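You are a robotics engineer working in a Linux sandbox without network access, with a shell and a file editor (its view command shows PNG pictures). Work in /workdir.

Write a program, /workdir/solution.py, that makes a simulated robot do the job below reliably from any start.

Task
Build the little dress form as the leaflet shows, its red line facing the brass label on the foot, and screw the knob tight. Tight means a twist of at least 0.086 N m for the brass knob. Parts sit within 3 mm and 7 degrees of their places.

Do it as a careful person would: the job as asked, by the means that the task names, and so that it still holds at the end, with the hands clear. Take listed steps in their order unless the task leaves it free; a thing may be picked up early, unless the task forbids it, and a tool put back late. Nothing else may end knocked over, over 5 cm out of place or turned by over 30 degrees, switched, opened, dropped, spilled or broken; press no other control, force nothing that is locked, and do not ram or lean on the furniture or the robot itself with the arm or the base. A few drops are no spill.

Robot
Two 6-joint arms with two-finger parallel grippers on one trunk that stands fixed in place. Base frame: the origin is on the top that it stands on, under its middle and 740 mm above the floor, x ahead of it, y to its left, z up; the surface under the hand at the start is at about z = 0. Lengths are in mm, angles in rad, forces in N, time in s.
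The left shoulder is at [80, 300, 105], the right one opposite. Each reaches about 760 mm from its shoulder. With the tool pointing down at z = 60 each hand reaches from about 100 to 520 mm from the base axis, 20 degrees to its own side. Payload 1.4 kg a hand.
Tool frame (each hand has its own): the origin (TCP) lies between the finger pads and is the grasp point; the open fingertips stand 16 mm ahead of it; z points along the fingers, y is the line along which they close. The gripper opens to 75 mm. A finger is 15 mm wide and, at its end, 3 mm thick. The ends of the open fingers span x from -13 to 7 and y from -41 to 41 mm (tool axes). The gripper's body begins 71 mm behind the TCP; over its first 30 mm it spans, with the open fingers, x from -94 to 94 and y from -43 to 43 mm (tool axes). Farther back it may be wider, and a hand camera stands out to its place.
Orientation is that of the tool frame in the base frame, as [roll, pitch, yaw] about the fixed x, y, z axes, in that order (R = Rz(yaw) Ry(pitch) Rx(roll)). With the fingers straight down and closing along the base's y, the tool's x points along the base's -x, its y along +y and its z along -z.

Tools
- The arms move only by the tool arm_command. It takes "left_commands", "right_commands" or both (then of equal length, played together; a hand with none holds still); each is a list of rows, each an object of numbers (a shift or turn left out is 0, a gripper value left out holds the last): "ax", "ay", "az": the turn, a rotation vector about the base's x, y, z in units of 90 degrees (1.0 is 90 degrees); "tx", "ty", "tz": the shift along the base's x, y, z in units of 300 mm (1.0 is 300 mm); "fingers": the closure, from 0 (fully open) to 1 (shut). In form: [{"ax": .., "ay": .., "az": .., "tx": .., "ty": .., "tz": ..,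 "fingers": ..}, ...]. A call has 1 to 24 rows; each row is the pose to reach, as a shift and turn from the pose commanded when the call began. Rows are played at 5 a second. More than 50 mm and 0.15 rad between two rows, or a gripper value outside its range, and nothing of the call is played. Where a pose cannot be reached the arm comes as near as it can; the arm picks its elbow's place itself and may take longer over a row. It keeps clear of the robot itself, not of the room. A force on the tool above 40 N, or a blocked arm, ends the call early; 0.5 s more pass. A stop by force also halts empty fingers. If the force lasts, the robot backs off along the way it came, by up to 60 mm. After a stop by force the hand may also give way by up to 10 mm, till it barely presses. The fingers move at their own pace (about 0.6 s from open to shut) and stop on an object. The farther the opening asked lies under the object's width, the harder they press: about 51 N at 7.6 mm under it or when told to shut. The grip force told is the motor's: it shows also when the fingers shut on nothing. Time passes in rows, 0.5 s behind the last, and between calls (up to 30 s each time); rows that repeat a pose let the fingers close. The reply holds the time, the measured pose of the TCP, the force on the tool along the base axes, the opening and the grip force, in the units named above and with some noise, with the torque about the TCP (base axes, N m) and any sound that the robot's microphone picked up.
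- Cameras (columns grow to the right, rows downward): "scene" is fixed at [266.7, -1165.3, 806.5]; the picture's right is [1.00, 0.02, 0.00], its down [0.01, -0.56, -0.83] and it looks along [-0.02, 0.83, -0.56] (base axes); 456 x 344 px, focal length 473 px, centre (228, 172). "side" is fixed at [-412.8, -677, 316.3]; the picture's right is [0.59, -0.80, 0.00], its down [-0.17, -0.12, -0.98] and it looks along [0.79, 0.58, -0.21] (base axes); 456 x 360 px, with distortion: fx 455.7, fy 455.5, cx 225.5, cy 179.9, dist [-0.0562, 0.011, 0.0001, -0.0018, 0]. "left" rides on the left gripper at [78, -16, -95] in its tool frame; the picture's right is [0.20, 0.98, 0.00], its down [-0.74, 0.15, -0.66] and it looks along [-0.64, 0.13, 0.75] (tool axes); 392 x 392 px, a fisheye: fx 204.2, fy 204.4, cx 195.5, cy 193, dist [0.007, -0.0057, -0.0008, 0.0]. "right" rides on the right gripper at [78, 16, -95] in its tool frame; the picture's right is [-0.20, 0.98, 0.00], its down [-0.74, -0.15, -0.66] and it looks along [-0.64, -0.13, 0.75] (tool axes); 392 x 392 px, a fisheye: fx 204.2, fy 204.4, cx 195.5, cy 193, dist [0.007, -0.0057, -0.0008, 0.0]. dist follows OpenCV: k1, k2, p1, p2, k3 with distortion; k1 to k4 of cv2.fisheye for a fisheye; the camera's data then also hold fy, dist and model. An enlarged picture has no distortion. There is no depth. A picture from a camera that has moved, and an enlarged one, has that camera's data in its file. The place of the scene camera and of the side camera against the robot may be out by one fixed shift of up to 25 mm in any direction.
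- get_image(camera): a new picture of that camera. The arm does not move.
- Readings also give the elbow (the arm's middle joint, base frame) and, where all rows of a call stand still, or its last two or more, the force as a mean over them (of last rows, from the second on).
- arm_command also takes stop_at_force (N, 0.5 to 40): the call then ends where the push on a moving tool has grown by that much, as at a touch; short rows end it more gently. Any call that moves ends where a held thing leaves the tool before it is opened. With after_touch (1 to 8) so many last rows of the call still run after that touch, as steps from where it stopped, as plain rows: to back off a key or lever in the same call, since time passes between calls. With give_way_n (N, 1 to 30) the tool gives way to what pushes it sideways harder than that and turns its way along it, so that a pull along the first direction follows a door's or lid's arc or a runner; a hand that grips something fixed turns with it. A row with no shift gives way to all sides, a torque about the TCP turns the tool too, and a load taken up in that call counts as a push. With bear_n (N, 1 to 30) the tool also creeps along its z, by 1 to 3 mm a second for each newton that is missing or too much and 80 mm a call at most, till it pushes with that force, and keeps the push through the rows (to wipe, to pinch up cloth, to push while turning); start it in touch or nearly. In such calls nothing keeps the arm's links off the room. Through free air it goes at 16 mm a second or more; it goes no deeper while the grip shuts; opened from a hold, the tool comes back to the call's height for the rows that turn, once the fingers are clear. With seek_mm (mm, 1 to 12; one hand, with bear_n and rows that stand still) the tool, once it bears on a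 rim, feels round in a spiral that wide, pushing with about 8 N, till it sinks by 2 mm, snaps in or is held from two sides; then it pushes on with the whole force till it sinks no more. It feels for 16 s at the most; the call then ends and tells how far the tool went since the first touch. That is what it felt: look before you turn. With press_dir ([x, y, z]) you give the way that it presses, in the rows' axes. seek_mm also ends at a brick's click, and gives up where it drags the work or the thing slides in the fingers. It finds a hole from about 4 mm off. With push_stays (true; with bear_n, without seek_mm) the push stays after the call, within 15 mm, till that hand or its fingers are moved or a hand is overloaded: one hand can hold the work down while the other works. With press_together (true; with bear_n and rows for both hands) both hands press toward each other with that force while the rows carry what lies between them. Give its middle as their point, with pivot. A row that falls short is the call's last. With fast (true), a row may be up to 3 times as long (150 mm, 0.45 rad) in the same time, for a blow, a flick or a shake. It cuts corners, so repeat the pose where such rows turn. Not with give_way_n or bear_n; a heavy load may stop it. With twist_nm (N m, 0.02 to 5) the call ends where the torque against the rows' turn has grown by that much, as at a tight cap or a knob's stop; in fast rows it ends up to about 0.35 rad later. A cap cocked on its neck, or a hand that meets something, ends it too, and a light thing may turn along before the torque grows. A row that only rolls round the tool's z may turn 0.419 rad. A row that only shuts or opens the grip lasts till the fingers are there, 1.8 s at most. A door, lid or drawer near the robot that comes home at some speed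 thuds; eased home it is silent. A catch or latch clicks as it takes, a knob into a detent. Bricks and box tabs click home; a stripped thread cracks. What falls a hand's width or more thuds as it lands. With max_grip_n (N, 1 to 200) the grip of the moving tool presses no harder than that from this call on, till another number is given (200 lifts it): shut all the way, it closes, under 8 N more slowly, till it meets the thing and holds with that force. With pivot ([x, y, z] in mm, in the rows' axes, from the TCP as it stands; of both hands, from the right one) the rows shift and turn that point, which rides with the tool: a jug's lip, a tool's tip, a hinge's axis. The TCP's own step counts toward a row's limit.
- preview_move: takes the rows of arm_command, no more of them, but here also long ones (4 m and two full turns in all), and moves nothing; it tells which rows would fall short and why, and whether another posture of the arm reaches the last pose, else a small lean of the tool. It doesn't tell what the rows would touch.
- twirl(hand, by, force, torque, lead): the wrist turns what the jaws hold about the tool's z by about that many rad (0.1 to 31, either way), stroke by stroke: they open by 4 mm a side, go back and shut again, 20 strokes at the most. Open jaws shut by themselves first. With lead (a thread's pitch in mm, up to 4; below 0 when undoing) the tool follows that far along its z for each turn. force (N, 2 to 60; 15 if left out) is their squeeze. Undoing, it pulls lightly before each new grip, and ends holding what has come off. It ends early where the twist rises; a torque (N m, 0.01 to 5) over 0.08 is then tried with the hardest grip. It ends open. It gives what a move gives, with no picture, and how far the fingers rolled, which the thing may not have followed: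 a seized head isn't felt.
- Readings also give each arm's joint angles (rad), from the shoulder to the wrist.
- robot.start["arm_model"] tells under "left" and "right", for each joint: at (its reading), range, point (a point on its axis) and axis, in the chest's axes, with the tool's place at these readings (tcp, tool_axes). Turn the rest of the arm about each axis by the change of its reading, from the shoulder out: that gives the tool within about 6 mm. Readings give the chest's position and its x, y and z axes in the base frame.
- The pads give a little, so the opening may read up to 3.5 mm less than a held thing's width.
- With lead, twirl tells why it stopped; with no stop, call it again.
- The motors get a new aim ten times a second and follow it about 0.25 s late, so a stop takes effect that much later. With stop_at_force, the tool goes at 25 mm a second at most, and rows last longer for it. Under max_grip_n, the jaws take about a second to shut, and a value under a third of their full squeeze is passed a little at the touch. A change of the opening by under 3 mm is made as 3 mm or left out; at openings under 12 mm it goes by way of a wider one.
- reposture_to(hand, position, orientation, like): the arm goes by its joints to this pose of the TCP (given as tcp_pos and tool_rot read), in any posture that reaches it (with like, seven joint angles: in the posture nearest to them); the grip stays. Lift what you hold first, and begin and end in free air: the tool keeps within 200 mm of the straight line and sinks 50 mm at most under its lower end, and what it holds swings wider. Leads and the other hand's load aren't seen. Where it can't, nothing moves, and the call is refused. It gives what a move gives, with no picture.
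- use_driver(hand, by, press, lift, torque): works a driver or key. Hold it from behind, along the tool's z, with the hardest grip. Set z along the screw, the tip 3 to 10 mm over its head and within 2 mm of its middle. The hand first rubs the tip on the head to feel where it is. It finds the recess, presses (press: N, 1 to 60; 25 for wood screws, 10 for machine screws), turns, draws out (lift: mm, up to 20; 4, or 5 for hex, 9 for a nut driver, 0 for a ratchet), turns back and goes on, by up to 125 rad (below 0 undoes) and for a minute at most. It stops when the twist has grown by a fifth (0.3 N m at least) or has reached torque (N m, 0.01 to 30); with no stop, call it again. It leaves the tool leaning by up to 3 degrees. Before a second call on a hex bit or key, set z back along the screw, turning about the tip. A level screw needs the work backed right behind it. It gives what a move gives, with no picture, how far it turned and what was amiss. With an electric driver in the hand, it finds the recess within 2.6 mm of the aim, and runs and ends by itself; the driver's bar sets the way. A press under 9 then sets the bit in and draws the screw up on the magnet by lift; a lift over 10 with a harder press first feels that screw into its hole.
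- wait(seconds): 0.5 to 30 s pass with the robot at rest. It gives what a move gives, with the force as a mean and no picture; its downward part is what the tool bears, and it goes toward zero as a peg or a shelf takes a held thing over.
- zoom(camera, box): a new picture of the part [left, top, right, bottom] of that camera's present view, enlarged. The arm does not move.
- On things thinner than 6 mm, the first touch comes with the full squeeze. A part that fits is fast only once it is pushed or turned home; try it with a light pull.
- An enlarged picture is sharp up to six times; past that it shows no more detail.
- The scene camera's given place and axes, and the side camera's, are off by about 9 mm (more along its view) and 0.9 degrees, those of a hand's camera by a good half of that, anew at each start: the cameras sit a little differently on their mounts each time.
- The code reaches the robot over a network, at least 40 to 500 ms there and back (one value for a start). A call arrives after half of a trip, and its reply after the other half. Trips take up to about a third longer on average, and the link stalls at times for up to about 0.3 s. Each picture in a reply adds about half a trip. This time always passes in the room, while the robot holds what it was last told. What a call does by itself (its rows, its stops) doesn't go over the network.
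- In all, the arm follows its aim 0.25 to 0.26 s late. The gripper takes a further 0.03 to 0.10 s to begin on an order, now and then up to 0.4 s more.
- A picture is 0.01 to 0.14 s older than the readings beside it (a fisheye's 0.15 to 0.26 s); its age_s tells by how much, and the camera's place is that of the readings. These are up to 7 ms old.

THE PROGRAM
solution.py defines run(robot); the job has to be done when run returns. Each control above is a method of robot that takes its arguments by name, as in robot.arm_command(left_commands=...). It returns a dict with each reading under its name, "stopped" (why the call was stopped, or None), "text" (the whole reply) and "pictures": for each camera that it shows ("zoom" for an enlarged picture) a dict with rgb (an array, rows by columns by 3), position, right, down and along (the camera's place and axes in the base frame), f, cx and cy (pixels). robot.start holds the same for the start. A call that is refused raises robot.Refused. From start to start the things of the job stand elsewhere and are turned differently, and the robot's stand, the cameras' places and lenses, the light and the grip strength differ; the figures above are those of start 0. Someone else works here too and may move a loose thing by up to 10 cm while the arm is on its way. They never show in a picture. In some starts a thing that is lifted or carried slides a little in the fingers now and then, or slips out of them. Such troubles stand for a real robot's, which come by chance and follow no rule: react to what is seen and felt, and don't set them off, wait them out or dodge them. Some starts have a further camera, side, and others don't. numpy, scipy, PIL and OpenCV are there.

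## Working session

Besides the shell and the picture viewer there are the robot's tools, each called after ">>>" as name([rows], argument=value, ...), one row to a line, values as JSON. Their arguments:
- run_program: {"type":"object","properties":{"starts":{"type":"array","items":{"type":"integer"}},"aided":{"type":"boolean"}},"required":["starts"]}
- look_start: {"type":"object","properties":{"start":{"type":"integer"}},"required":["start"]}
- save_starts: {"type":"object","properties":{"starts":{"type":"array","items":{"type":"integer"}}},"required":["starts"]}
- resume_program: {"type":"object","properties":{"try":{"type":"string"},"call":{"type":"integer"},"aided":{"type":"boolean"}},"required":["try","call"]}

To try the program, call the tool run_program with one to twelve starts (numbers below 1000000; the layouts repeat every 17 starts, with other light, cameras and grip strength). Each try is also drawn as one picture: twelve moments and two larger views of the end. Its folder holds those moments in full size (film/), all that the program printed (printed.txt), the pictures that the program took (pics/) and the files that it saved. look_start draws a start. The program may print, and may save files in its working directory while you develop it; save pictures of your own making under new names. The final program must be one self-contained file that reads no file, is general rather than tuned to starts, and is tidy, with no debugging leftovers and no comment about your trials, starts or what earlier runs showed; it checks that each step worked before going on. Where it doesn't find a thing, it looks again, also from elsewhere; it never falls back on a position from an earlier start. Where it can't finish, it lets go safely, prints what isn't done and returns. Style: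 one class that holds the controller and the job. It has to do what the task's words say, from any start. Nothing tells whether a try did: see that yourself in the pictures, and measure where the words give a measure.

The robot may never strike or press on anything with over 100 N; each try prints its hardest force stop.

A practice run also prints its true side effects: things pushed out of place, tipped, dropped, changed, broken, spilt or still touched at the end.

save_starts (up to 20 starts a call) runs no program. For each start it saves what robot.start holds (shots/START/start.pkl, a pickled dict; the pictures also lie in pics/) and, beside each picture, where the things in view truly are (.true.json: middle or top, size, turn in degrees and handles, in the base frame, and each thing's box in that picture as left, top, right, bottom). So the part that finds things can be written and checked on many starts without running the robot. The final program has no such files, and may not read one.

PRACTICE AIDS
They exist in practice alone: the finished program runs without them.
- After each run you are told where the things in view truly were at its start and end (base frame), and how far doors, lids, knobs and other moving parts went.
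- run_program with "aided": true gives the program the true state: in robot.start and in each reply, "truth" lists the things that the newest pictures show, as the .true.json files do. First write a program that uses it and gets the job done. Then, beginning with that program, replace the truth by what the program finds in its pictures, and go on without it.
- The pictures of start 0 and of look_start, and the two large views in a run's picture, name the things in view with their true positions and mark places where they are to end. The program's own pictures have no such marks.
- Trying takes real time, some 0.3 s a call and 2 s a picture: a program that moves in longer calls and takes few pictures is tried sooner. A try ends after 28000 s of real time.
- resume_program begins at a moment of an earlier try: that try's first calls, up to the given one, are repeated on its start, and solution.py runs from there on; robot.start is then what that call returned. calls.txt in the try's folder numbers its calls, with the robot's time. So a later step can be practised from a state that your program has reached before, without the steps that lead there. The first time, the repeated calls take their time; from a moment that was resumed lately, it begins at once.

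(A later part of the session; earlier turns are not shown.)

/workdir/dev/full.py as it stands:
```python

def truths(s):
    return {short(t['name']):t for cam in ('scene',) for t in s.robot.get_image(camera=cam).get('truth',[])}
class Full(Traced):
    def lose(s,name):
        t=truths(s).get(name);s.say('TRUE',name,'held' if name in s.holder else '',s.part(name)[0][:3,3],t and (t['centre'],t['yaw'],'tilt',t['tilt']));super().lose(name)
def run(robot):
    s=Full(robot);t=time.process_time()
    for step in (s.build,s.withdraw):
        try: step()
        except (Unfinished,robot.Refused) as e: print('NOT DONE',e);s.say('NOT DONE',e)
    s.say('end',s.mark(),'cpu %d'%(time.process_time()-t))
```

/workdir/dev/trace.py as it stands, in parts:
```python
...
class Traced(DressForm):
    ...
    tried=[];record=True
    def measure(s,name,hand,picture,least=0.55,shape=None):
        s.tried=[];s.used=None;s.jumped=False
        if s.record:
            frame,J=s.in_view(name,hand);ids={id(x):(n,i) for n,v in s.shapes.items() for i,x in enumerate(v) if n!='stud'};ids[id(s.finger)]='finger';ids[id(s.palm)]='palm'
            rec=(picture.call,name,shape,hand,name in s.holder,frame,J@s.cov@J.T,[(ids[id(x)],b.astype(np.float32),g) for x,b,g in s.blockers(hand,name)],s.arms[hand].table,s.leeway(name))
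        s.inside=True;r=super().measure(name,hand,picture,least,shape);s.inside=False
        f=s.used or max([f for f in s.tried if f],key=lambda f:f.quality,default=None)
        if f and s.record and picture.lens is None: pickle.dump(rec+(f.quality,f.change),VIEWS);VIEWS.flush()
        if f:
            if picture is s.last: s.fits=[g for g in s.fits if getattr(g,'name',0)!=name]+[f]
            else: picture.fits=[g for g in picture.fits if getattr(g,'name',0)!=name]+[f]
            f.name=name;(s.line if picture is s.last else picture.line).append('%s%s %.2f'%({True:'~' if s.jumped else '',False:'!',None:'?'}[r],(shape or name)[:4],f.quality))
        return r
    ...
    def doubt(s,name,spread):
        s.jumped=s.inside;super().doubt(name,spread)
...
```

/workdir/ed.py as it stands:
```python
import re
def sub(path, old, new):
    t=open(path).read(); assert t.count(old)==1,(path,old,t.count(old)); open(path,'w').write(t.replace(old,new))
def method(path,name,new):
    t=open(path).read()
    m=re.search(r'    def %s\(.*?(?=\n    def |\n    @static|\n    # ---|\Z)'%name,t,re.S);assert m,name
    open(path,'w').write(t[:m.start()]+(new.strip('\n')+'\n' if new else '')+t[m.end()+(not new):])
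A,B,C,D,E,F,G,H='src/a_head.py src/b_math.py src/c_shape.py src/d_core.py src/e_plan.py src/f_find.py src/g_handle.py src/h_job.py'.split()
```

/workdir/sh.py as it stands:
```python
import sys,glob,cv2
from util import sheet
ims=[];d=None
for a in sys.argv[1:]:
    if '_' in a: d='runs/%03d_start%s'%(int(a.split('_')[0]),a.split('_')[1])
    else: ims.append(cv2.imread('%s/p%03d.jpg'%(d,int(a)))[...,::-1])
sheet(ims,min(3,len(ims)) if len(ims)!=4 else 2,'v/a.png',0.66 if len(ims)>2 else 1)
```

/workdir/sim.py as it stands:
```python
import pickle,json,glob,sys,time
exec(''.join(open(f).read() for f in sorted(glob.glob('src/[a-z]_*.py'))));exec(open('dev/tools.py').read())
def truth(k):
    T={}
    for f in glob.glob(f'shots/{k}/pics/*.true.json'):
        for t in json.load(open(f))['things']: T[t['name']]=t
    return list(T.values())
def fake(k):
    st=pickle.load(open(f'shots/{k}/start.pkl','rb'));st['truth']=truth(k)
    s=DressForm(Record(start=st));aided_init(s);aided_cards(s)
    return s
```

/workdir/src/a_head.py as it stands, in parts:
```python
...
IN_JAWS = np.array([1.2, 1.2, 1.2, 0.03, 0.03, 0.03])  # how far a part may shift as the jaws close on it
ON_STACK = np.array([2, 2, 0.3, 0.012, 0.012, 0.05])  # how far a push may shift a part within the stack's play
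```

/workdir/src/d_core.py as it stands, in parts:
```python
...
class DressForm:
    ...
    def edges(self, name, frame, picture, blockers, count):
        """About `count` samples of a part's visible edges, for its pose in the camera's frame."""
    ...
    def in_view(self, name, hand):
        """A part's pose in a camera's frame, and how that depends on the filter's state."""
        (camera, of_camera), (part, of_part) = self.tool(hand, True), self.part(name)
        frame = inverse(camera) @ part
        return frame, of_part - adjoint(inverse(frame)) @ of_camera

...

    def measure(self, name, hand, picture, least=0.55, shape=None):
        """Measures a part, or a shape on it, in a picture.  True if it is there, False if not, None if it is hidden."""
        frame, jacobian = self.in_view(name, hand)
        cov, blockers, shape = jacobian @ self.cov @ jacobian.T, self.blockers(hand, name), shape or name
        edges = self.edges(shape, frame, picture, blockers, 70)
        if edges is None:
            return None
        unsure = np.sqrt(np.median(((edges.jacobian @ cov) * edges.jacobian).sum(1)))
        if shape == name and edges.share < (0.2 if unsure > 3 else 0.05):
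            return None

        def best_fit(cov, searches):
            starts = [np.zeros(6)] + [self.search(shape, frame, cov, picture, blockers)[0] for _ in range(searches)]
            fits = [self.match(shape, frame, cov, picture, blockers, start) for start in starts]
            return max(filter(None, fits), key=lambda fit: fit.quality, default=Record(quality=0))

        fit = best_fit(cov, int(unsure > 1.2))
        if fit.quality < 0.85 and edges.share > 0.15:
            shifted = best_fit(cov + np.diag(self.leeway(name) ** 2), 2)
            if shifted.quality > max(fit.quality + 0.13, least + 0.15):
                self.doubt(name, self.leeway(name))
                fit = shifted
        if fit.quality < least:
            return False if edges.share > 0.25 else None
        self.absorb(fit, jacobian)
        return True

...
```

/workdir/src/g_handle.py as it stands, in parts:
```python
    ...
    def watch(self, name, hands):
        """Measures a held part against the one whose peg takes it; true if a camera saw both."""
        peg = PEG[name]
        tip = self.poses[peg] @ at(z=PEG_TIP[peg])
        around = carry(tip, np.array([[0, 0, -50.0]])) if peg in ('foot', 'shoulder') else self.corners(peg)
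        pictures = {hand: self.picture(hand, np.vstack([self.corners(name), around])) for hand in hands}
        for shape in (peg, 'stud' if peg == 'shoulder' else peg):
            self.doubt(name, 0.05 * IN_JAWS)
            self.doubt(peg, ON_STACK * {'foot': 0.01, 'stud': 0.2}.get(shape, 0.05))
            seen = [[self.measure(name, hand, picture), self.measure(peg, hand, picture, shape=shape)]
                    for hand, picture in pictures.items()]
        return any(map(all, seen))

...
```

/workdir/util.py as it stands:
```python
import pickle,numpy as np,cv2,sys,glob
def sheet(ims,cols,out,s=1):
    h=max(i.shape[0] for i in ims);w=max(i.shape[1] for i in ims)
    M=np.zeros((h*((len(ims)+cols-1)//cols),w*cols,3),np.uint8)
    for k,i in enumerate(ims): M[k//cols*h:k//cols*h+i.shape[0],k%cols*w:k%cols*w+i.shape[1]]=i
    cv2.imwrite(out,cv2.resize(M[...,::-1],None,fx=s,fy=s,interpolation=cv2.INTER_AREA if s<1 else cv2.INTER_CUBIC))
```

```bash
cd /workdir; W=150 ./lg 37 1 | grep -v -E 'knob_gap|swing True|gap 2[01]' | head -70
```

```text
  1346 plan disc #741 [535.   372.28   0.  ] left tilt 42 w 31 score 0.97 False
  1346 pick disc #741
  1365  gap 27.8 26.9
  1366 put_on disc #753
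  1382  watch True [-0.4  -1.82 48.44  0.16 -0.14 -3.21] F [-0.2, -0.9, 1.7]
  1389  press (2, 2)  4.7 [-0.26 -0.83 25.04  0.27  0.08  0.32] F [0.3, -1.4, 1.3]
  1394  press (2, 2)  5.2 [ 0.05 -0.8  23.94  0.01 -0.12  0.12] F [0.9, -0.6, 1.2]
  1398  press (2, 2)  5.1 [ 0.02 -0.71 24.67  0.04 -0.01 -0.09] F [0.5, -1.1, 2.2]
  1401  press (2, 2)  5.2 [ 0.71 -0.37 24.43 -0.15  0.04 -0.06] F [0.8, -0.5, 2.0]
  1404  press (2, 2)  5.2 [ 0.29 -0.76 24.46 -0.19 -0.04  0.11] F [0.9, -0.7, 3.2]
  1408  press (2, 2)  5.1 [ 0.09  0.13 24.61 -0.21  0.22  0.21] F [1.0, -0.2, 1.2]
  1408  watch True [ 0.01  0.77 24.96 -0.1   0.23  1.42] F [1.0, -0.2, 1.2]
  1419  press (2, 2)  4.9 [ 0.88 -0.97 24.03 -0.29 -0.1  -0.13] F [0.4, -0.4, 1.2]
  1422  press (2, 2)  5.1 [ 0.57 -0.84 24.58 -0.19  0.05  0.09] F [0.7, -0.5, 1.8]
  1426  press (2, 2)  5.4 [-0.42 -0.38 24.79 -0.4   0.05  0.1 ] F [0.7, -1.0, 1.5]
  1426  watch True [-0.35  0.27 24.94 -0.27  0.11  0.47] F [0.7, -1.0, 1.5]
  1429  press (3, 2)  8.2 [ 0.05 -0.35 16.69 -0.36  0.17  0.43] F [1.2, -0.3, 2.2]
  1431  press (6, 3)  16.4 [ 0.14 -0.51  0.28 -0.21  0.07  0.45] F [0.7, -0.6, 1.4]
  1436  seated True [ 0.03 -0.22  0.28 -0.63  0.07  0.18]
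  1436 plan knob #795 [401.66 -64.36  10.78] right tilt 45 w 22 score 0.59 [330.  90.]
  1436 pick knob #795
  1464 set_down knob #808
  1476  press (4, 2)  9.0 [-113.76   94.29 -271.04 -114.85    0.74 -110.15] F [0.9, -0.2, 0.4]
  1478  press (4, 2)  0.6 [-117.57   93.61 -271.25 -121.17  -15.14 -117.79] F [-1.2, -1.2, 2.1]
  1483 plan knob #819 [330.   90.   10.8] left tilt 78 w 22 score 0.92 False
  1483 pick knob #819
  1492  arrive right [-2.74  3.67  8.21]
  1515 put_on knob #835
  1527  arrive left [ 2.04 -3.36 -9.04]
  1532  watch True [ 0.56  3.02 30.7  -1.49  0.62  0.86] F [0.8, 0.5, -2.5]
  1542  press (2, 2)  5.7 [-0.44  0.18 13.68 -0.1   0.16  0.09] F [0.1, -0.2, 1.6]
  1542  watch True [-4.46  1.78 16.11  0.28 -0.37 -0.17] F [0.1, -0.2, 1.6]
  1546  press (2, 2)  4.9 [-0.17 -0.17 14.83 -0.12  0.28 -0.03] F [0.0, -0.8, 0.2]
  1546  watch True [ 4.61 -1.96 14.69  0.29  0.52  0.  ] F [0.0, -0.8, 0.2]
  1554  press (2, 2)  7.2 [-0.28 -0.17 14.9  -0.35 -0.03  0.11] F [0.0, -0.5, 0.2]
  1554  watch True [-3.57  0.62 16.09 -0.4  -0.4  -0.14] F [0.0, -0.5, 0.2]
  1559  press (2, 2)  4.9 [ 0.27 -0.12 16.42  0.04  0.07 -0.27] F [0.2, 0.5, 0.1]
  1562  press (2, 2)  5.3 [-0.51  0.24 16.03 -0.16  0.13 -0.04] F [-0.8, -0.2, 0.5]
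  1562  watch True [ 0.23 -0.54 16.14  0.04  0.04  0.34] F [-0.8, -0.2, 0.5]
  1565  press (3, 2)  3.5 [ 0.32  0.26 12.73  0.69 -0.33  0.34] F [-0.4, -0.4, 2.0]
  1567  glide True [-0.16 -0.57 11.95  1.03 -0.91 -0.14] F [-1.5, -1.8, 2.1]
  1567  lower FAILED knob
  1570  watch True [ 2.69 -0.67 21.46  0.66 -0.25  0.17] F [0.7, 0.0, -0.5]
  1574  watch True [ 1.05 -4.69 13.96  0.06  0.07 -0.65] F [0.8, 0.3, 1.0]
  1579  press (2, 2)  4.7 [-0.44 -0.15 14.38  0.09  0.1   0.01] F [-0.2, -0.7, 0.9]
  1579  watch True [ 0.38  0.4  14.69  0.13  0.21  0.09] F [-0.2, -0.7, 0.9]
  1582  press (3, 2)  3.8 [ 0.55  1.16 11.05  0.97 -0.14  0.04] F [1.1, -0.6, 0.9]
  1583  glide True [-0.59 -0.72 10.    1.49 -0.48 -0.02] F [-0.5, -0.6, 1.6]
  1583  lower FAILED knob
  1586  watch True [ 0.49  5.36 16.68  0.45 -0.28  0.02] F [1.4, 0.7, -0.3]
  1599  press (2, 2)  4.7 [-0.5  -0.14 13.89 -0.08 -0.03  0.02] F [0.1, 0.3, 1.2]
  1599  watch True [-2.03  0.93 14.89 -0.23 -0.41 -0.46] F [0.1, 0.3, 1.2]
  1604  press (2, 2)  4.6 [-0.18  0.42 13.88 -0.13 -0.11  0.04] F [-0.4, 0.0, 1.1]
  1604  watch True [ 3.94 -1.04 13.29 -0.08  0.35  0.24] F [-0.4, 0.0, 1.1]
  1610  press (2, 2)  4.8 [-0.36 -0.25 13.64 -0.1   0.28  0.19] F [0.4, -0.2, 0.2]
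  1610  watch True [-3.92  0.98 14.77 -0.17 -0.1   0.03] F [0.4, -0.2, 0.2]
  1615  press (2, 2)  4.9 [-0.67  0.04 14.34 -0.05  0.03 -0.02] F [0.2, 0.3, 0.8]
  1615  watch True [ 3.59 -1.96 13.66  0.07  0.38  0.1 ] F [0.2, 0.3, 0.8]
  1622  press (2, 2)  5.0 [ 0.13 -0.15 14.51 -0.11  0.04 -0.08] F [0.5, 1.2, 0.8]
  1622  watch True [-3.38  1.28 14.81 -0.28 -0.23 -0.28] F [0.5, 1.2, 0.8]
  1627  press (2, 2)  4.9 [ 0.09  0.26 14.61 -0.23 -0.02  0.04] F [0.5, 0.5, 1.6]
  1627  watch True [ 3.64 -1.41 13.89 -0.16  0.21  0.25] F [0.5, 0.5, 1.6]
  1634  press (2, 2)  4.4 [ 0.33 -0.2  14.32 -0.09 -0.12  0.02] F [0.9, -0.2, 1.0]
  1634  watch True [ 1.98 -7.   13.81  0.67  0.18 -0.18] F [0.9, -0.2, 1.0]
  1643  press (2, 2)  4.7 [ 0.03 -0.39 15.46 -0.08 -0.05  0.04] F [-0.1, 0.2, 1.4]
  1643  watch True [-1.04  1.87 11.63 -0.44 -0.39 -0.41] F [-0.1, 0.2, 1.4]
  1651  press (2, 2)  4.1 [-0.31  0.13 15.69  0.11 -0.01  0.13] F [0.2, -0.2, 1.5]
  1651  watch True [-1.92  5.25 16.56  1.6  -0.08  0.45] F [0.2, -0.2, 1.5]
  1656  press (2, 2)  4.5 [-0.01 -0.1  14.48 -0.18  0.09 -0.06] F [0.8, 0.1, 0.1]
  1656  watch True [ 3.56 -0.44 14.41 -2.46  0.37  0.46] F [0.8, 0.1, 0.1]
```

```bash
cd /workdir && awk '$1>=1527 && $1<=1562 || /^ *p0(1[3-9]|2[0-9]|3[0-2]) /' runs/037_start1/log.txt | grep -E '^ *p' | cut -c1-140 | head -30; W=150 ./lg 37 1 'put_on|lower|align|seated|screw|twists|NOT' | tail -22
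```

```text
  1366 put_on disc #753
  1436  seated True [ 0.03 -0.22  0.28 -0.63  0.07  0.18]
  1515 put_on knob #835
  1567  lower FAILED knob
  1583  lower FAILED knob
  1700  lower FAILED knob
  1765  seated True [-0.21 -0.22  6.   -0.27 -0.03 -1.01]
  1765 screw right #1008
  2290  twists [ -3.03  -5.58  -8.33 -10.95 -12.93 -14.51 -17.08] foot -132.3 [ 0.23 -0.21]
  2343  twists [-0.41 -0.38 -2.43 -1.87 -1.38 -2.   -0.55] foot -132.2 [ 0.94 -1.33]
```

```bash
cd /workdir && sed -n '/put_on knob/,/  1583/p' runs/037_start1/log.txt | cut -c1-140 | head -50
```

```text
  1515 put_on knob #835
        p256 l
  1527  arrive left [ 2.04 -3.36 -9.04]
        p257 l knob 0.94
        p258 l knob 0.96 shou 0.97 knob 0.96 stud 1.00
        p259 r knob 0.98 shou 1.00 knob 1.00 stud 0.97
  1532  watch True [ 0.56  3.02 30.7  -1.49  0.62  0.86] F [0.8, 0.5, -2.5]
  1542  press (2, 2)  5.7 [-0.44  0.18 13.68 -0.1   0.16  0.09] F [0.1, -0.2, 1.6]
        p260 l knob 0.92 shou 0.98 knob 0.95 stud 1.00
        p261 r knob 1.00 shou 0.94 knob 1.00 ~stud 0.97
  1542  watch True [-4.46  1.78 16.11  0.28 -0.37 -0.17] F [0.1, -0.2, 1.6]
  1546  press (2, 2)  4.9 [-0.17 -0.17 14.83 -0.12  0.28 -0.03] F [0.0, -0.8, 0.2]
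        p262 l knob 0.95 shou 0.98 knob 0.95 stud 0.67
        p263 r knob 1.00 shou 0.96 knob 1.00 stud 0.77
  1546  watch True [ 4.61 -1.96 14.69  0.29  0.52  0.  ] F [0.0, -0.8, 0.2]
  1554  press (2, 2)  7.2 [-0.28 -0.17 14.9  -0.35 -0.03  0.11] F [0.0, -0.5, 0.2]
        p264 l knob 0.95 shou 0.98 knob 0.96 stud 0.69
        p265 r knob 1.00 shou 0.96 knob 1.00 ~stud 0.97
  1554  watch True [-3.57  0.62 16.09 -0.4  -0.4  -0.14] F [0.0, -0.5, 0.2]
  1559  press (2, 2)  4.9 [ 0.27 -0.12 16.42  0.04  0.07 -0.27] F [0.2, 0.5, 0.1]
  1562  press (2, 2)  5.3 [-0.51  0.24 16.03 -0.16  0.13 -0.04] F [-0.8, -0.2, 0.5]
        p266 l knob 0.96 shou 0.91 knob 0.96 stud 0.63
        p267 r knob 1.00 shou 0.96 knob 1.00 ~stud 1.00
  1562  watch True [ 0.23 -0.54 16.14  0.04  0.04  0.34] F [-0.8, -0.2, 0.5]
  1565  press (3, 2)  3.5 [ 0.32  0.26 12.73  0.69 -0.33  0.34] F [-0.4, -0.4, 2.0]
  1567  glide True [-0.16 -0.57 11.95  1.03 -0.91 -0.14] F [-1.5, -1.8, 2.1]
  1567  lower FAILED knob
        p268 l knob 0.98 shou 0.98 knob 0.98 ~stud 0.92
        p269 r knob 0.98 shou 0.99 knob 1.00 stud 0.94
  1570  watch True [ 2.69 -0.67 21.46  0.66 -0.25  0.17] F [0.7, 0.0, -0.5]
        p270 l knob 0.98 shou 0.99 knob 0.98 ~stud 0.90
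        p271 r knob 1.00 shou 0.95 knob 1.00 stud 0.95
  1574  watch True [ 1.05 -4.69 13.96  0.06  0.07 -0.65] F [0.8, 0.3, 1.0]
  1579  press (2, 2)  4.7 [-0.44 -0.15 14.38  0.09  0.1   0.01] F [-0.2, -0.7, 0.9]
        p272 l knob 0.93 shou 0.97 knob 0.94 stud 0.86
        p273 r knob 0.98 !shou 0.38 knob 1.00 stud 0.76
  1579  watch True [ 0.38  0.4  14.69  0.13  0.21  0.09] F [-0.2, -0.7, 0.9]
  1582  press (3, 2)  3.8 [ 0.55  1.16 11.05  0.97 -0.14  0.04] F [1.1, -0.6, 0.9]
  1583  glide True [-0.59 -0.72 10.    1.49 -0.48 -0.02] F [-0.5, -0.6, 1.6]
```

```bash
cd /workdir && python sh.py 37_1 260 261 262 263 264 265
```

```text
(no output)
```

View /workdir/v/a.png

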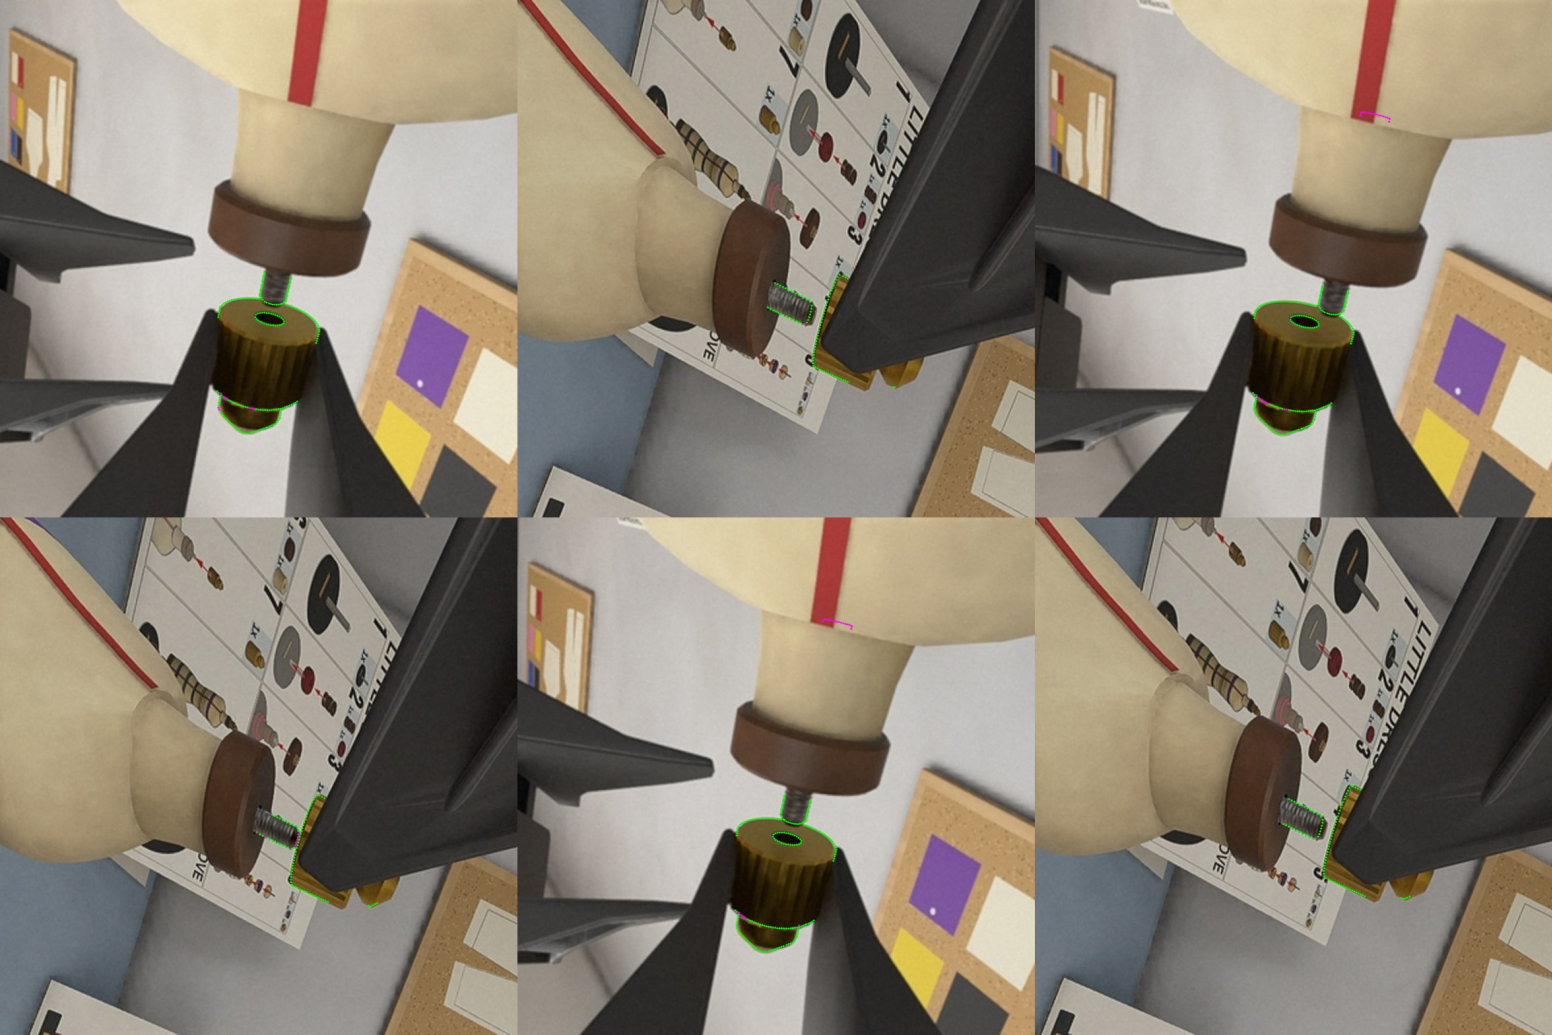

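```bash
cd /workdir && cat > /tmp/e.py <<'E'
from ed import *
sub(D,'''    def measure(self, name, hand, picture, least=0.55, shape=None):
        """Measures a part, or a shape on it, in a picture.  True if it is there, False if not, None if it is hidden."""
        frame, jacobian = self.in_view(name, hand)
        cov, blockers, shape = jacobian @ self.cov @ jacobian.T, self.blockers(hand, name), shape or name
''','''    def measure(self, name, hand, picture, least=0.55, fine=False):
        """Measures a part in a picture: True if it is there, False if not, and None if it is hidden.

        A fine measurement only refines the pose, and of the mounted shoulder it takes the stud alone.
        """
        frame, jacobian = self.in_view(name, hand)
        cov, blockers = jacobian @ self.cov @ jacobian.T, self.blockers(hand, name)
        shape = 'stud' if fine and name == 'shoulder' and name in self.built else name
''')
sub(D,"if fit.quality < 0.85 and edges.share > 0.15:","if fit.quality < 0.85 and edges.share > 0.15 and not fine:")
sub(G,'''        for shape in (peg, 'stud' if peg == 'shoulder' else peg):
            self.doubt(name, 0.05 * IN_JAWS)
            self.doubt(peg, ON_STACK * {'foot': 0.01, 'stud': 0.2}.get(shape, 0.05))
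            seen = [[self.measure(name, hand, picture), self.measure(peg, hand, picture, shape=shape)]
                    for hand, picture in pictures.items()]
''','''        for fine in (False, True):
            self.doubt(name, 0.05 * IN_JAWS)
            self.doubt(peg, ON_STACK * (0.01 if peg == 'foot' else 0.2 if fine and peg == 'shoulder' else 0.05))
            seen = [[self.measure(n, hand, pictures[hand], fine=fine) for n in (name, peg)] for hand in hands]
''')
T='dev/trace.py'
sub(T,"least=0.55,shape=None):\n        s.tried=[];","least=0.55,fine=False):\n        shape='stud' if fine and name=='shoulder' and name in s.built else None;s.tried=[];")
sub(T,"r=super().measure(name,hand,picture,least,shape)","r=super().measure(name,hand,picture,least,fine)")
E
PYTHONPATH=. python /tmp/e.py && ./mk dev/tools.py dev/trace.py dev/full.py && python t15.py 0; du -sh runs; df -h . | tail -1
```

```text
0 270 199 14s rinr:1.00 (178 5 89) slel:0.99 (162 12 98) plar:0.98 (221 7 103) seal:0.62 (143 4 110) hipr>:0.66 hipr:0.89 (151 8 87) wair>:0.54 wair:0.89 (217 3 87) midr>:0.66 midr:0.89 (166 10 89) busl>:0.69 busr:0.98 (126 12 90) shor:0.88 (175 12 90) necr:0.98 (126 8 104) disl>:0.74 disr:0.98 (130 4 99) knor:0.61 (140 14 88) (146 8 92)
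5.5G	runs
/dev/vda        252G  7.3G   74G   9% /
```

>>> run_program(starts=[17,22,25,26,28,30,31,32,33,35,36,40], aided=true)

```text
start 17: the program ran to its end; ended at 1878 s after 1044 calls; force stops 0; side effects: none; picture: runs/038_start17/film.png
truly, at the start (base frame, mm): iron foot middle [349.0, -125.0, 42.0], turned 43.0 degrees; felt ring middle [518.0, -171.0, 9.0], turned -58.0 degrees; turned sleeve middle [225.0, -64.0, 18.0], turned 122.0 degrees; oval plate middle [243.0, 67.0, 11.0], turned -122.0 degrees; seat section middle [385.0, 365.0, 18.0], turned 20.0 degrees; hip section middle [407.0, -287.0, 19.0], turned 139.0 degrees; waist section middle [551.0, -76.0, 18.0], turned 98.0 degrees; midriff section middle [185.0, -246.0, 18.0], turned 168.0 degrees; bust section middle [465.0, 114.0, 20.0], turned -89.0 degrees; shoulder section middle [197.0, -402.0, 36.0], turned -118.0 degrees; neck section middle [334.0, 228.0, 9.0], turned 90.0 degrees; neck disc middle [510.0, 232.0, 5.0], turned 18.0 degrees; brass knob middle [377.0, -394.0, 11.0], turned -67.0 degrees; leaflet middle [655.0, 259.0, 133.0], turned -91.0 degrees; figure card middle [667.0, -283.0, 120.0], turned -93.0 degrees
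truly, at the end (base frame, mm): iron foot middle [349.0, -125.0, 42.0], turned 42.0 degrees; felt ring middle [350.0, -125.0, 29.0], turned -42.0 degrees; turned sleeve middle [349.0, -124.0, 56.0], turned 93.0 degrees; oval plate middle [349.0, -124.0, 85.0], turned -136.0 degrees; seat section middle [348.0, -123.0, 104.0], turned 44.0 degrees; hip section middle [348.0, -123.0, 131.0], turned 41.0 degrees; waist section middle [348.0, -124.0, 158.0], turned 40.0 degrees; midriff section middle [349.0, -125.0, 184.0], turned 40.0 degrees; bust section middle [351.0, -126.0, 212.0], turned 41.0 degrees; shoulder section middle [350.0, -125.0, 258.0], turned 40.0 degrees; neck section middle [349.0, -124.0, 262.0], turned 47.0 degrees; neck disc middle [348.0, -124.0, 276.0], turned -59.0 degrees; brass knob middle [349.0, -124.0, 295.0], turned 174.0 degrees

start 22: the program ran to its end; ended at 2193 s after 1142 calls; force stops 0; side effects: none; picture: runs/038_start22/film.png
truly, at the start (base frame, mm): iron foot middle [440.0, -38.0, 42.0], turned -46.0 degrees; felt ring middle [194.0, -282.0, 9.0], turned -102.0 degrees; turned sleeve middle [135.0, 182.0, 18.0], turned -23.0 degrees; oval plate middle [159.0, -116.0, 11.0], turned -134.0 degrees; seat section middle [299.0, 393.0, 18.0], turned 83.0 degrees; hip section middle [601.0, -390.0, 19.0], turned -168.0 degrees; waist section middle [445.0, 163.0, 18.0], turned -65.0 degrees; midriff section middle [429.0, -223.0, 18.0], turned 180.0 degrees; bust section middle [330.0, 254.0, 20.0], turned -43.0 degrees; shoulder section middle [244.0, 116.0, 36.0], turned -145.0 degrees; neck section middle [279.0, -73.0, 9.0], turned -85.0 degrees; neck disc middle [332.0, 134.0, 5.0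], turned 148.0 degrees; brass knob middle [481.0, -310.0, 11.0], turned 143.0 degrees; leaflet middle [649.0, 311.0, 133.0], turned -91.0 degrees; figure card middle [654.0, -206.0, 120.0], turned -91.0 degrees
truly, at the end (base frame, mm): iron foot middle [440.0, -38.0, 42.0], turned -46.0 degrees; felt ring middle [440.0, -38.0, 29.0], turned -30.0 degrees; turned sleeve middle [441.0, -38.0, 56.0], turned -50.0 degrees; oval plate middle [440.0, -37.0, 85.0], turned -45.0 degrees; seat section middle [442.0, -36.0, 104.0], turned -45.0 degrees; hip section middle [442.0, -36.0, 131.0], turned -47.0 degrees; waist section middle [441.0, -37.0, 158.0], turned -45.0 degrees; midriff section middle [439.0, -39.0, 184.0], turned -45.0 degrees; bust section middle [438.0, -40.0, 212.0], turned -45.0 degrees; shoulder section middle [438.0, -39.0, 258.0], turned -46.0 degrees; neck section middle [440.0, -37.0, 262.0], turned -94.0 degrees; neck disc middle [440.0, -38.0, 276.0], turned 143.0 degrees; brass knob middle [440.0, -37.0, 295.0], turned -164.0 degrees

start 25: the program ran to its end; ended at 1821 s after 1035 calls; force stops 0; side effects: none; picture: runs/038_start25/film.png
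truly, at the start (base frame, mm): iron foot middle [401.0, 4.0, 42.0], turned -15.0 degrees; felt ring middle [181.0, 41.0, 9.0], turned 29.0 degrees; turned sleeve middle [143.0, 381.0, 18.0], turned 102.0 degrees; oval plate middle [293.0, -266.0, 11.0], turned 88.0 degrees; seat section middle [447.0, 481.0, 18.0], turned -51.0 degrees; hip section middle [445.0, -144.0, 19.0], turned -36.0 degrees; waist section middle [472.0, 236.0, 18.0], turned -173.0 degrees; midriff section middle [205.0, -212.0, 18.0], turned -100.0 degrees; bust section middle [575.0, 90.0, 20.0], turned -172.0 degrees; shoulder section middle [236.0, 183.0, 36.0], turned -178.0 degrees; neck section middle [342.0, 401.0, 9.0], turned -161.0 degrees; neck disc middle [252.0, 468.0, 5.0], turned -81.0 degrees; brass knob middle [317.0, 193.0, 11.0], turned 154.0 degrees; leaflet middle [644.0, 445.0, 133.0], turned -92.0 degrees; figure card middle [662.0, -143.0, 120.0], turned -93.0 degrees
truly, at the end (base frame, mm): iron foot middle [401.0, 4.0, 42.0], turned -15.0 degrees; felt ring middle [401.0, 4.0, 29.0], turned 60.0 degrees; turned sleeve middle [401.0, 5.0, 56.0], turned -35.0 degrees; oval plate middle [401.0, 5.0, 85.0], turned 165.0 degrees; seat section middle [402.0, 7.0, 104.0], turned -15.0 degrees; hip section middle [401.0, 7.0, 131.0], turned -17.0 degrees; waist section middle [401.0, 6.0, 158.0], turned -15.0 degrees; midriff section middle [400.0, 4.0, 184.0], turned -16.0 degrees; bust section middle [399.0, 2.0, 212.0], turned -16.0 degrees; shoulder section middle [399.0, 4.0, 258.0], turned -16.0 degrees; neck section middle [400.0, 6.0, 262.0], turned 139.0 degrees; neck disc middle [399.0, 6.0, 276.0], turned -133.0 degrees; brass knob middle [400.0, 6.0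, 295.0], turned 119.0 degrees

start 26: the program ran to its end; ended at 1599 s after 903 calls; force stops 0; side effects: none; picture: runs/038_start26/film.png
truly, at the start (base frame, mm): iron foot middle [318.0, -103.0, 42.0], turned 5.0 degrees; felt ring middle [149.0, -372.0, 9.0], turned -1.0 degrees; turned sleeve middle [430.0, -61.0, 18.0], turned 61.0 degrees; oval plate middle [453.0, -164.0, 11.0], turned -78.0 degrees; seat section middle [344.0, 318.0, 18.0], turned 79.0 degrees; hip section middle [502.0, -285.0, 19.0], turned 102.0 degrees; waist section middle [342.0, 209.0, 18.0], turned 164.0 degrees; midriff section middle [420.0, -469.0, 18.0], turned 27.0 degrees; bust section middle [119.0, 146.0, 20.0], turned 149.0 degrees; shoulder section middle [379.0, -303.0, 36.0], turned -97.0 degrees; neck section middle [161.0, -55.0, 9.0], turned 106.0 degrees; neck disc middle [330.0, 34.0, 5.0], turned 172.0 degrees; brass knob middle [393.0, 107.0, 11.0], turned -86.0 degrees; leaflet middle [653.0, 226.0, 133.0], turned -90.0 degrees; figure card middle [658.0, -186.0, 120.0], turned -86.0 degrees
truly, at the end (base frame, mm): iron foot middle [318.0, -103.0, 42.0], turned 5.0 degrees; felt ring middle [319.0, -103.0, 29.0], turned 100.0 degrees; turned sleeve middle [319.0, -103.0, 56.0], turned 47.0 degrees; oval plate middle [319.0, -102.0, 85.0], turned -174.0 degrees; seat section middle [318.0, -101.0, 104.0], turned 5.0 degrees; hip section middle [318.0, -101.0, 131.0], turned 3.0 degrees; waist section middle [318.0, -101.0, 158.0], turned 3.0 degrees; midriff section middle [318.0, -103.0, 184.0], turned 3.0 degrees; bust section middle [318.0, -105.0, 212.0], turned 3.0 degrees; shoulder section middle [318.0, -104.0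, 258.0], turned 4.0 degrees; neck section middle [318.0, -102.0, 262.0], turned 54.0 degrees; neck disc middle [317.0, -102.0, 276.0], turned 166.0 degrees; brass knob middle [318.0, -102.0, 295.0], turned 97.0 degrees

start 28: the program ran to its end; ended at 666 s after 447 calls; force stops 0; side effects: none; picture: runs/038_start28/film.png
truly, at the start (base frame, mm): iron foot middle [325.0, -13.0, 42.0], turned -88.0 degrees; felt ring middle [316.0, -376.0, 9.0], turned 156.0 degrees; turned sleeve middle [148.0, 212.0, 18.0], turned 122.0 degrees; oval plate middle [409.0, -238.0, 11.0], turned 86.0 degrees; seat section middle [267.0, 452.0, 18.0], turned 150.0 degrees; hip section middle [307.0, -169.0, 19.0], turned -179.0 degrees; waist section middle [186.0, 117.0, 18.0], turned 145.0 degrees; midriff section middle [519.0, -9.0, 18.0], turned -143.0 degrees; bust section middle [424.0, 309.0, 20.0], turned -79.0 degrees; shoulder section middle [182.0, -77.0, 36.0], turned 91.0 degrees; neck section middle [339.0, 255.0, 9.0], turned 159.0 degrees; neck disc middle [382.0, 82.0, 5.0], turned -5.0 degrees; brass knob middle [430.0, 150.0, 11.0], turned -17.0 degrees; figure card middle [550.0, -241.0, 120.0], turned -90.0 degrees; leaflet middle [579.0, 297.0, 133.0], turned -88.0 degrees
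truly, at the end (base frame, mm): iron foot middle [325.0, -13.0, 42.0], turned -88.0 degrees; felt ring middle [325.0, -13.0, 29.0], turned -133.0 degrees; turned sleeve middle [325.0, -13.0, 56.0], turned 46.0 degrees; oval plate middle [325.0, -14.0, 85.0], turned 92.0 degrees; seat section middle [327.0, -13.0, 104.0], turned -88.0 degrees; hip section middle [328.0, -13.0, 131.0], turned -88.0 degrees; waist section middle [327.0, -13.0, 158.0], turned -88.0 degrees; midriff section middle [325.0, -13.0, 184.0], turned -88.0 degrees; bust section middle [424.0, 309.0, 20.0], turned -79.0 degrees; shoulder section middle [182.0, -77.0, 36.0], turned 91.0 degrees; neck section middle [339.0, 255.0, 9.0], turned 159.0 degrees; neck disc middle [382.0, 82.0, 5.0], turned -5.0 degrees; brass knob middle [430.0, 150.0, 11.0], turned -17.0 degrees
NOT DONE neither hand can bring the bust to the stack

start 30: the program ran to its end; ended at 1639 s after 997 calls; force stops 0; side effects: none; picture: runs/038_start30/film.png
truly, at the start (base frame, mm): iron foot middle [298.0, 233.0, 42.0], turned -90.0 degrees; felt ring middle [233.0, 15.0, 9.0], turned -71.0 degrees; turned sleeve middle [459.0, 181.0, 18.0], turned 88.0 degrees; oval plate middle [402.0, 84.0, 11.0], turned 103.0 degrees; seat section middle [361.0, 446.0, 18.0], turned -113.0 degrees; hip section middle [132.0, 43.0, 19.0], turned 32.0 degrees; waist section middle [483.0, 303.0, 18.0], turned 51.0 degrees; midriff section middle [260.0, -226.0, 18.0], turned -131.0 degrees; bust section middle [482.0, 444.0, 20.0], turned -92.0 degrees; shoulder section middle [487.0, -88.0, 36.0], turned 2.0 degrees; neck section middle [309.0, 338.0, 9.0], turned 100.0 degrees; neck disc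 middle [198.0, 313.0, 5.0], turned 162.0 degrees; brass knob middle [510.0, 85.0, 11.0], turned 115.0 degrees; leaflet middle [659.0, 420.0, 133.0], turned -90.0 degrees; figure card middle [668.0, -142.0, 120.0], turned -93.0 degrees
truly, at the end (base frame, mm): iron foot middle [298.0, 233.0, 42.0], turned -90.0 degrees; felt ring middle [297.0, 233.0, 29.0], turned -26.0 degrees; turned sleeve middle [297.0, 232.0, 56.0], turned 91.0 degrees; oval plate middle [298.0, 232.0, 85.0], turned 90.0 degrees; seat section middle [299.0, 232.0, 104.0], turned -90.0 degrees; hip section middle [299.0, 232.0, 131.0], turned -92.0 degrees; waist section middle [298.0, 232.0, 158.0], turned -90.0 degrees; midriff section middle [296.0, 232.0, 184.0], turned -90.0 degrees; bust section middle [294.0, 232.0, 212.0], turned -90.0 degrees; shoulder section middle [295.0, 232.0, 258.0], turned -89.0 degrees; neck section middle [297.0, 232.0, 262.0], turned 126.0 degrees; neck disc middle [297.0, 232.0, 276.0], turned 114.0 degrees; brass knob middle [297.0, 232.0, 295.0], turned 163.0 degrees

start 31: the program ran to its end; ended at 2578 s after 1332 calls; force stops 0; side effects: none; picture: runs/038_start31/film.png
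truly, at the start (base frame, mm): iron foot middle [392.0, 109.0, 42.0], turned 81.0 degrees; felt ring middle [175.0, 79.0, 9.0], turned -136.0 degrees; turned sleeve middle [479.0, -9.0, 18.0], turned -49.0 degrees; oval plate middle [259.0, -217.0, 11.0], turned -134.0 degrees; seat section middle [387.0, 436.0, 18.0], turned 118.0 degrees; hip section middle [403.0, -275.0, 19.0], turned -78.0 degrees; waist section middle [204.0, 191.0, 18.0], turned 70.0 degrees; midriff section middle [464.0, -88.0, 18.0], turned 176.0 degrees; bust section middle [268.0, 364.0, 20.0], turned -109.0 degrees; shoulder section middle [294.0, -47.0, 36.0], turned -25.0 degrees; neck section middle [424.0, 230.0, 9.0], turned 68.0 degrees; neck disc middle [410.0, 319.0, 5.0], turned -122.0 degrees; brass knob middle [523.0, 221.0, 11.0], turned -39.0 degrees; leaflet middle [571.0, 523.0, 133.0], turned -89.0 degrees; figure card middle [634.0, -91.0, 120.0], turned -91.0 degrees
truly, at the end (base frame, mm): iron foot middle [392.0, 109.0, 42.0], turned 81.0 degrees; felt ring middle [392.0, 109.0, 29.0], turned -155.0 degrees; turned sleeve middle [392.0, 110.0, 56.0], turned -19.0 degrees; oval plate middle [392.0, 109.0, 85.0], turned -97.0 degrees; seat section middle [390.0, 109.0, 104.0], turned 83.0 degrees; hip section middle [391.0, 110.0, 131.0], turned 84.0 degrees; waist section middle [392.0, 110.0, 158.0], turned 82.0 degrees; midriff section middle [519.0, 42.0, 18.0], turned -158.0 degrees; bust section middle [268.0, 364.0, 20.0], turned -109.0 degrees; shoulder section middle [294.0, -47.0, 36.0], turned -25.0 degrees; neck section middle [424.0, 230.0, 9.0], turned 68.0 degrees; neck disc middle [410.0, 319.0, 5.0], turned -122.0 degrees; brass knob middle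 [523.0, 221.0, 11.0], turned -39.0 degrees
NOT DONE not found: midriff

start 32: the program ran to its end; ended at 2409 s after 1641 calls; force stops 0; side effects: form shoulder is still touched; picture: runs/038_start32/film.png
truly, at the start (base frame, mm): iron foot middle [274.0, 119.0, 42.0], turned -2.0 degrees; felt ring middle [117.0, 68.0, 9.0], turned 39.0 degrees; turned sleeve middle [452.0, 278.0, 18.0], turned 31.0 degrees; oval plate middle [446.0, -287.0, 11.0], turned -118.0 degrees; seat section middle [336.0, 309.0, 18.0], turned -57.0 degrees; hip section middle [301.0, -14.0, 19.0], turned -163.0 degrees; waist section middle [424.0, -26.0, 18.0], turned -179.0 degrees; midriff section middle [229.0, -156.0, 18.0], turned 15.0 degrees; bust section middle [408.0, 437.0, 20.0], turned -94.0 degrees; shoulder section middle [217.0, -359.0, 36.0], turned 6.0 degrees; neck section middle [205.0, 13.0, 9.0], turned 135.0 degrees; neck disc middle [439.0, 129.0, 5.0], turned -165.0 degrees; brass knob middle [329.0, -89.0, 11.0], turned -165.0 degrees; leaflet middle [605.0, 363.0, 133.0], turned -90.0 degrees; figure card middle [611.0, -60.0, 120.0], turned -86.0 degrees
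truly, at the end (base frame, mm): iron foot middle [274.0, 118.0, 42.0], turned -2.0 degrees; felt ring middle [274.0, 119.0, 29.0], turned 25.0 degrees; turned sleeve middle [275.0, 118.0, 56.0], turned -2.0 degrees; oval plate middle [250.0, 34.0, 30.0], turned 123.0 degrees; seat section middle [215.0, 29.0, 30.0], turned -81.0 degrees; hip section middle [184.0, 25.0, 29.0], turned -81.0 degrees; waist section middle [149.0, 5.0, 22.0], turned 108.0 degrees; midriff section middle [139.0, -52.0, 25.0], turned 22.0 degrees; bust section middle [150.0, -79.0, 30.0], turned -156.0 degrees; shoulder section middle [246.0, 234.0, 144.0], turned -64.0 degrees; neck section middle [208.0, -22.0, 9.0], turned 126.0 degrees; neck disc middle [439.0, 129.0, 5.0], turned -165.0 degrees; brass knob middle [329.0, -89.0, 11.0], turned -165.0 degrees; leaflet middle [605.0, 363.0, 133.0], turned -90.0 degrees
NOT DONE not found: neck
NOT DONE there is no place to set the shoulder down

start 33: the program ran to its end; ended at 1692 s after 1014 calls; force stops 0; side effects: none; picture: runs/038_start33/film.png
truly, at the start (base frame, mm): iron foot middle [377.0, 244.0, 42.0], turned 0.0 degrees; felt ring middle [473.0, -82.0, 9.0], turned -11.0 degrees; turned sleeve middle [431.0, 485.0, 18.0], turned 114.0 degrees; oval plate middle [416.0, -207.0, 11.0], turned -91.0 degrees; seat section middle [218.0, 269.0, 18.0], turned 9.0 degrees; hip section middle [342.0, 98.0, 19.0], turned -167.0 degrees; waist section middle [455.0, 38.0, 18.0], turned 56.0 degrees; midriff section middle [163.0, -89.0, 18.0], turned -19.0 degrees; bust section middle [502.0, 241.0, 20.0], turned 127.0 degrees; shoulder section middle [209.0, 123.0, 36.0], turned -169.0 degrees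; neck section middle [532.0, 121.0, 9.0], turned 60.0 degrees; neck disc middle [324.0, 365.0, 5.0], turned -75.0 degrees; brass knob middle [386.0, -70.0, 11.0], turned -138.0 degrees; leaflet middle [663.0, 401.0, 133.0], turned -89.0 degrees; figure card middle [650.0, -97.0, 120.0], turned -97.0 degrees
truly, at the end (base frame, mm): iron foot middle [377.0, 244.0, 42.0], turned 0.0 degrees; felt ring middle [378.0, 243.0, 29.0], turned 25.0 degrees; turned sleeve middle [378.0, 243.0, 56.0], turned 65.0 degrees; oval plate middle [377.0, 243.0, 85.0], turned 180.0 degrees; seat section middle [377.0, 245.0, 104.0], turned 0.0 degrees; hip section middle [545.0, 167.0, 19.0], turned -77.0 degrees; waist section middle [456.0, -94.0, 18.0], turned -85.0 degrees; midriff section middle [262.0, 78.0, 18.0], turned 125.0 degrees; bust section middle [502.0, 241.0, 20.0], turned 127.0 degrees; shoulder section middle [209.0, 123.0, 36.0], turned -168.0 degrees; neck section middle [526.0, 117.0, 9.0], turned 63.0 degrees; neck disc middle [324.0, 365.0, 5.0], turned -75.0 degrees; brass knob middle [386.0, -70.0, 11.0], turned -138.0 degrees
NOT DONE not found: midriff

start 35: the program ran to its end; ended at 1564 s after 966 calls; force stops 0; side effects: none; picture: runs/038_start35/film.png
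truly, at the start (base frame, mm): iron foot middle [261.0, 35.0, 42.0], turned -140.0 degrees; felt ring middle [528.0, 95.0, 9.0], turned -1.0 degrees; turned sleeve middle [250.0, 184.0, 18.0], turned -48.0 degrees; oval plate middle [228.0, -146.0, 11.0], turned -134.0 degrees; seat section middle [381.0, 430.0, 18.0], turned -6.0 degrees; hip section middle [471.0, -51.0, 19.0], turned 40.0 degrees; waist section middle [434.0, 177.0, 18.0], turned -107.0 degrees; midriff section middle [152.0, -297.0, 18.0], turned 78.0 degrees; bust section middle [328.0, 192.0, 20.0], turned 77.0 degrees; shoulder section middle [419.0, 68.0, 36.0], turned 152.0 degrees; neck section middle [242.0, 334.0, 9.0], turned 20.0 degrees; neck disc middle [392.0, 361.0, 5.0], turned -14.0 degrees; brass knob middle [381.0, -77.0, 11.0], turned 53.0 degrees; leaflet middle [633.0, 379.0, 133.0], turned -85.0 degrees; figure card middle [649.0, -138.0, 120.0], turned -99.0 degrees
truly, at the end (base frame, mm): iron foot middle [261.0, 35.0, 42.0], turned -141.0 degrees; felt ring middle [262.0, 35.0, 29.0], turned -15.0 degrees; oval plate middle [261.0, 35.0, 85.0], turned -140.0 degrees; seat section middle [263.0, 33.0, 104.0], turned -138.0 degrees; hip section middle [263.0, 33.0, 131.0], turned -141.0 degrees; waist section middle [262.0, 34.0, 158.0], turned -140.0 degrees; midriff section middle [261.0, 35.0, 184.0], turned -140.0 degrees; bust section middle [260.0, 36.0, 212.0], turned -141.0 degrees; shoulder section middle [261.0, 35.0, 258.0], turned -140.0 degrees; neck section middle [262.0, 34.0, 262.0], turned -75.0 degrees; neck disc middle [262.0, 33.0, 276.0], turned -74.0 degrees; brass knob middle [263.0, 34.0, 295.0], turned 124.0 degrees

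start 36: the program ran to its end; ended at 1827 s after 968 calls; force stops 0; side effects: none; picture: runs/038_start36/film.png
truly, at the start (base frame, mm): iron foot middle [324.0, 233.0, 42.0], turned -167.0 degrees; felt ring middle [382.0, 5.0, 9.0], turned 169.0 degrees; turned sleeve middle [426.0, 113.0, 18.0], turned 175.0 degrees; oval plate middle [180.0, -22.0, 11.0], turned -76.0 degrees; seat section middle [360.0, 421.0, 18.0], turned -158.0 degrees; hip section middle [422.0, -152.0, 19.0], turned -18.0 degrees; waist section middle [462.0, 279.0, 18.0], turned -83.0 degrees; midriff section middle [270.0, -158.0, 18.0], turned -13.0 degrees; bust section middle [237.0, 367.0, 20.0], turned -4.0 degrees; shoulder section middle [256.0, -251.0, 36.0], turned -14.0 degrees; neck section middle [211.0, 87.0, 9.0], turned -103.0 degrees; neck disc middle [198.0, 214.0, 5.0], turned 35.0 degrees; brass knob middle [481.0, 144.0, 11.0], turned -117.0 degrees; figure card middle [595.0, -188.0, 120.0], turned -93.0 degrees; leaflet middle [643.0, 451.0, 133.0], turned -92.0 degrees
truly, at the end (base frame, mm): iron foot middle [324.0, 233.0, 42.0], turned -167.0 degrees; felt ring middle [325.0, 233.0, 29.0], turned -163.0 degrees; turned sleeve middle [324.0, 232.0, 56.0], turned -178.0 degrees; oval plate middle [324.0, 233.0, 85.0], turned 13.0 degrees; seat section middle [325.0, 231.0, 104.0], turned -166.0 degrees; hip section middle [325.0, 231.0, 131.0], turned -168.0 degrees; waist section middle [325.0, 231.0, 158.0], turned -167.0 degrees; midriff section middle [325.0, 233.0, 184.0], turned -165.0 degrees; bust section middle [324.0, 235.0, 212.0], turned -165.0 degrees; shoulder section middle [325.0, 235.0, 258.0], turned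 -166.0 degrees; neck section middle [326.0, 232.0, 262.0], turned -56.0 degrees; neck disc middle [326.0, 233.0, 276.0], turned -163.0 degrees; brass knob middle [326.0, 233.0, 295.0], turned 151.0 degrees

start 40: the program ran to its end; ended at 3048 s after 1736 calls; force stops 0; side effects: none; picture: runs/038_start40/film.png
truly, at the start (base frame, mm): iron foot middle [185.0, 157.0, 42.0], turned -109.0 degrees; felt ring middle [450.0, -308.0, 9.0], turned 133.0 degrees; turned sleeve middle [338.0, 217.0, 18.0], turned -93.0 degrees; oval plate middle [404.0, 91.0, 11.0], turned 40.0 degrees; seat section middle [486.0, 369.0, 18.0], turned 82.0 degrees; hip section middle [411.0, -23.0, 19.0], turned 135.0 degrees; waist section middle [564.0, 42.0, 18.0], turned 160.0 degrees; midriff section middle [333.0, -195.0, 18.0], turned 159.0 degrees; bust section middle [415.0, 519.0, 20.0], turned -153.0 degrees; shoulder section middle [166.0, -152.0, 36.0], turned -78.0 degrees; neck section middle [314.0, 66.0, 9.0], turned -23.0 degrees; neck disc middle [206.0, 315.0, 5.0], turned 23.0 degrees; brass knob middle [385.0, 236.0, 11.0], turned 5.0 degrees; leaflet middle [661.0, 441.0, 133.0], turned -90.0 degrees; figure card middle [668.0, -138.0, 120.0], turned -93.0 degrees
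truly, at the end (base frame, mm): iron foot middle [185.0, 157.0, 42.0], turned -109.0 degrees; felt ring middle [185.0, 158.0, 29.0], turned -161.0 degrees; turned sleeve middle [185.0, 158.0, 56.0], turned -89.0 degrees; oval plate middle [185.0, 157.0, 85.0], turned 71.0 degrees; seat section middle [187.0, 156.0, 104.0], turned -109.0 degrees; hip section middle [187.0, 156.0, 131.0], turned -111.0 degrees; waist section middle [184.0, 157.0, 158.0], turned 71.0 degrees; midriff section middle [186.0, 156.0, 184.0], turned 72.0 degrees; bust section middle [182.0, 157.0, 212.0], turned -107.0 degrees; shoulder section middle [184.0, 157.0, 258.0], turned -107.0 degrees; neck section middle [185.0, 156.0, 262.0], turned 30.0 degrees; neck disc middle [186.0, 156.0, 276.0], turned -103.0 degrees; brass knob middle [186.0, 157.0, 295.0], turned -124.0 degrees
```

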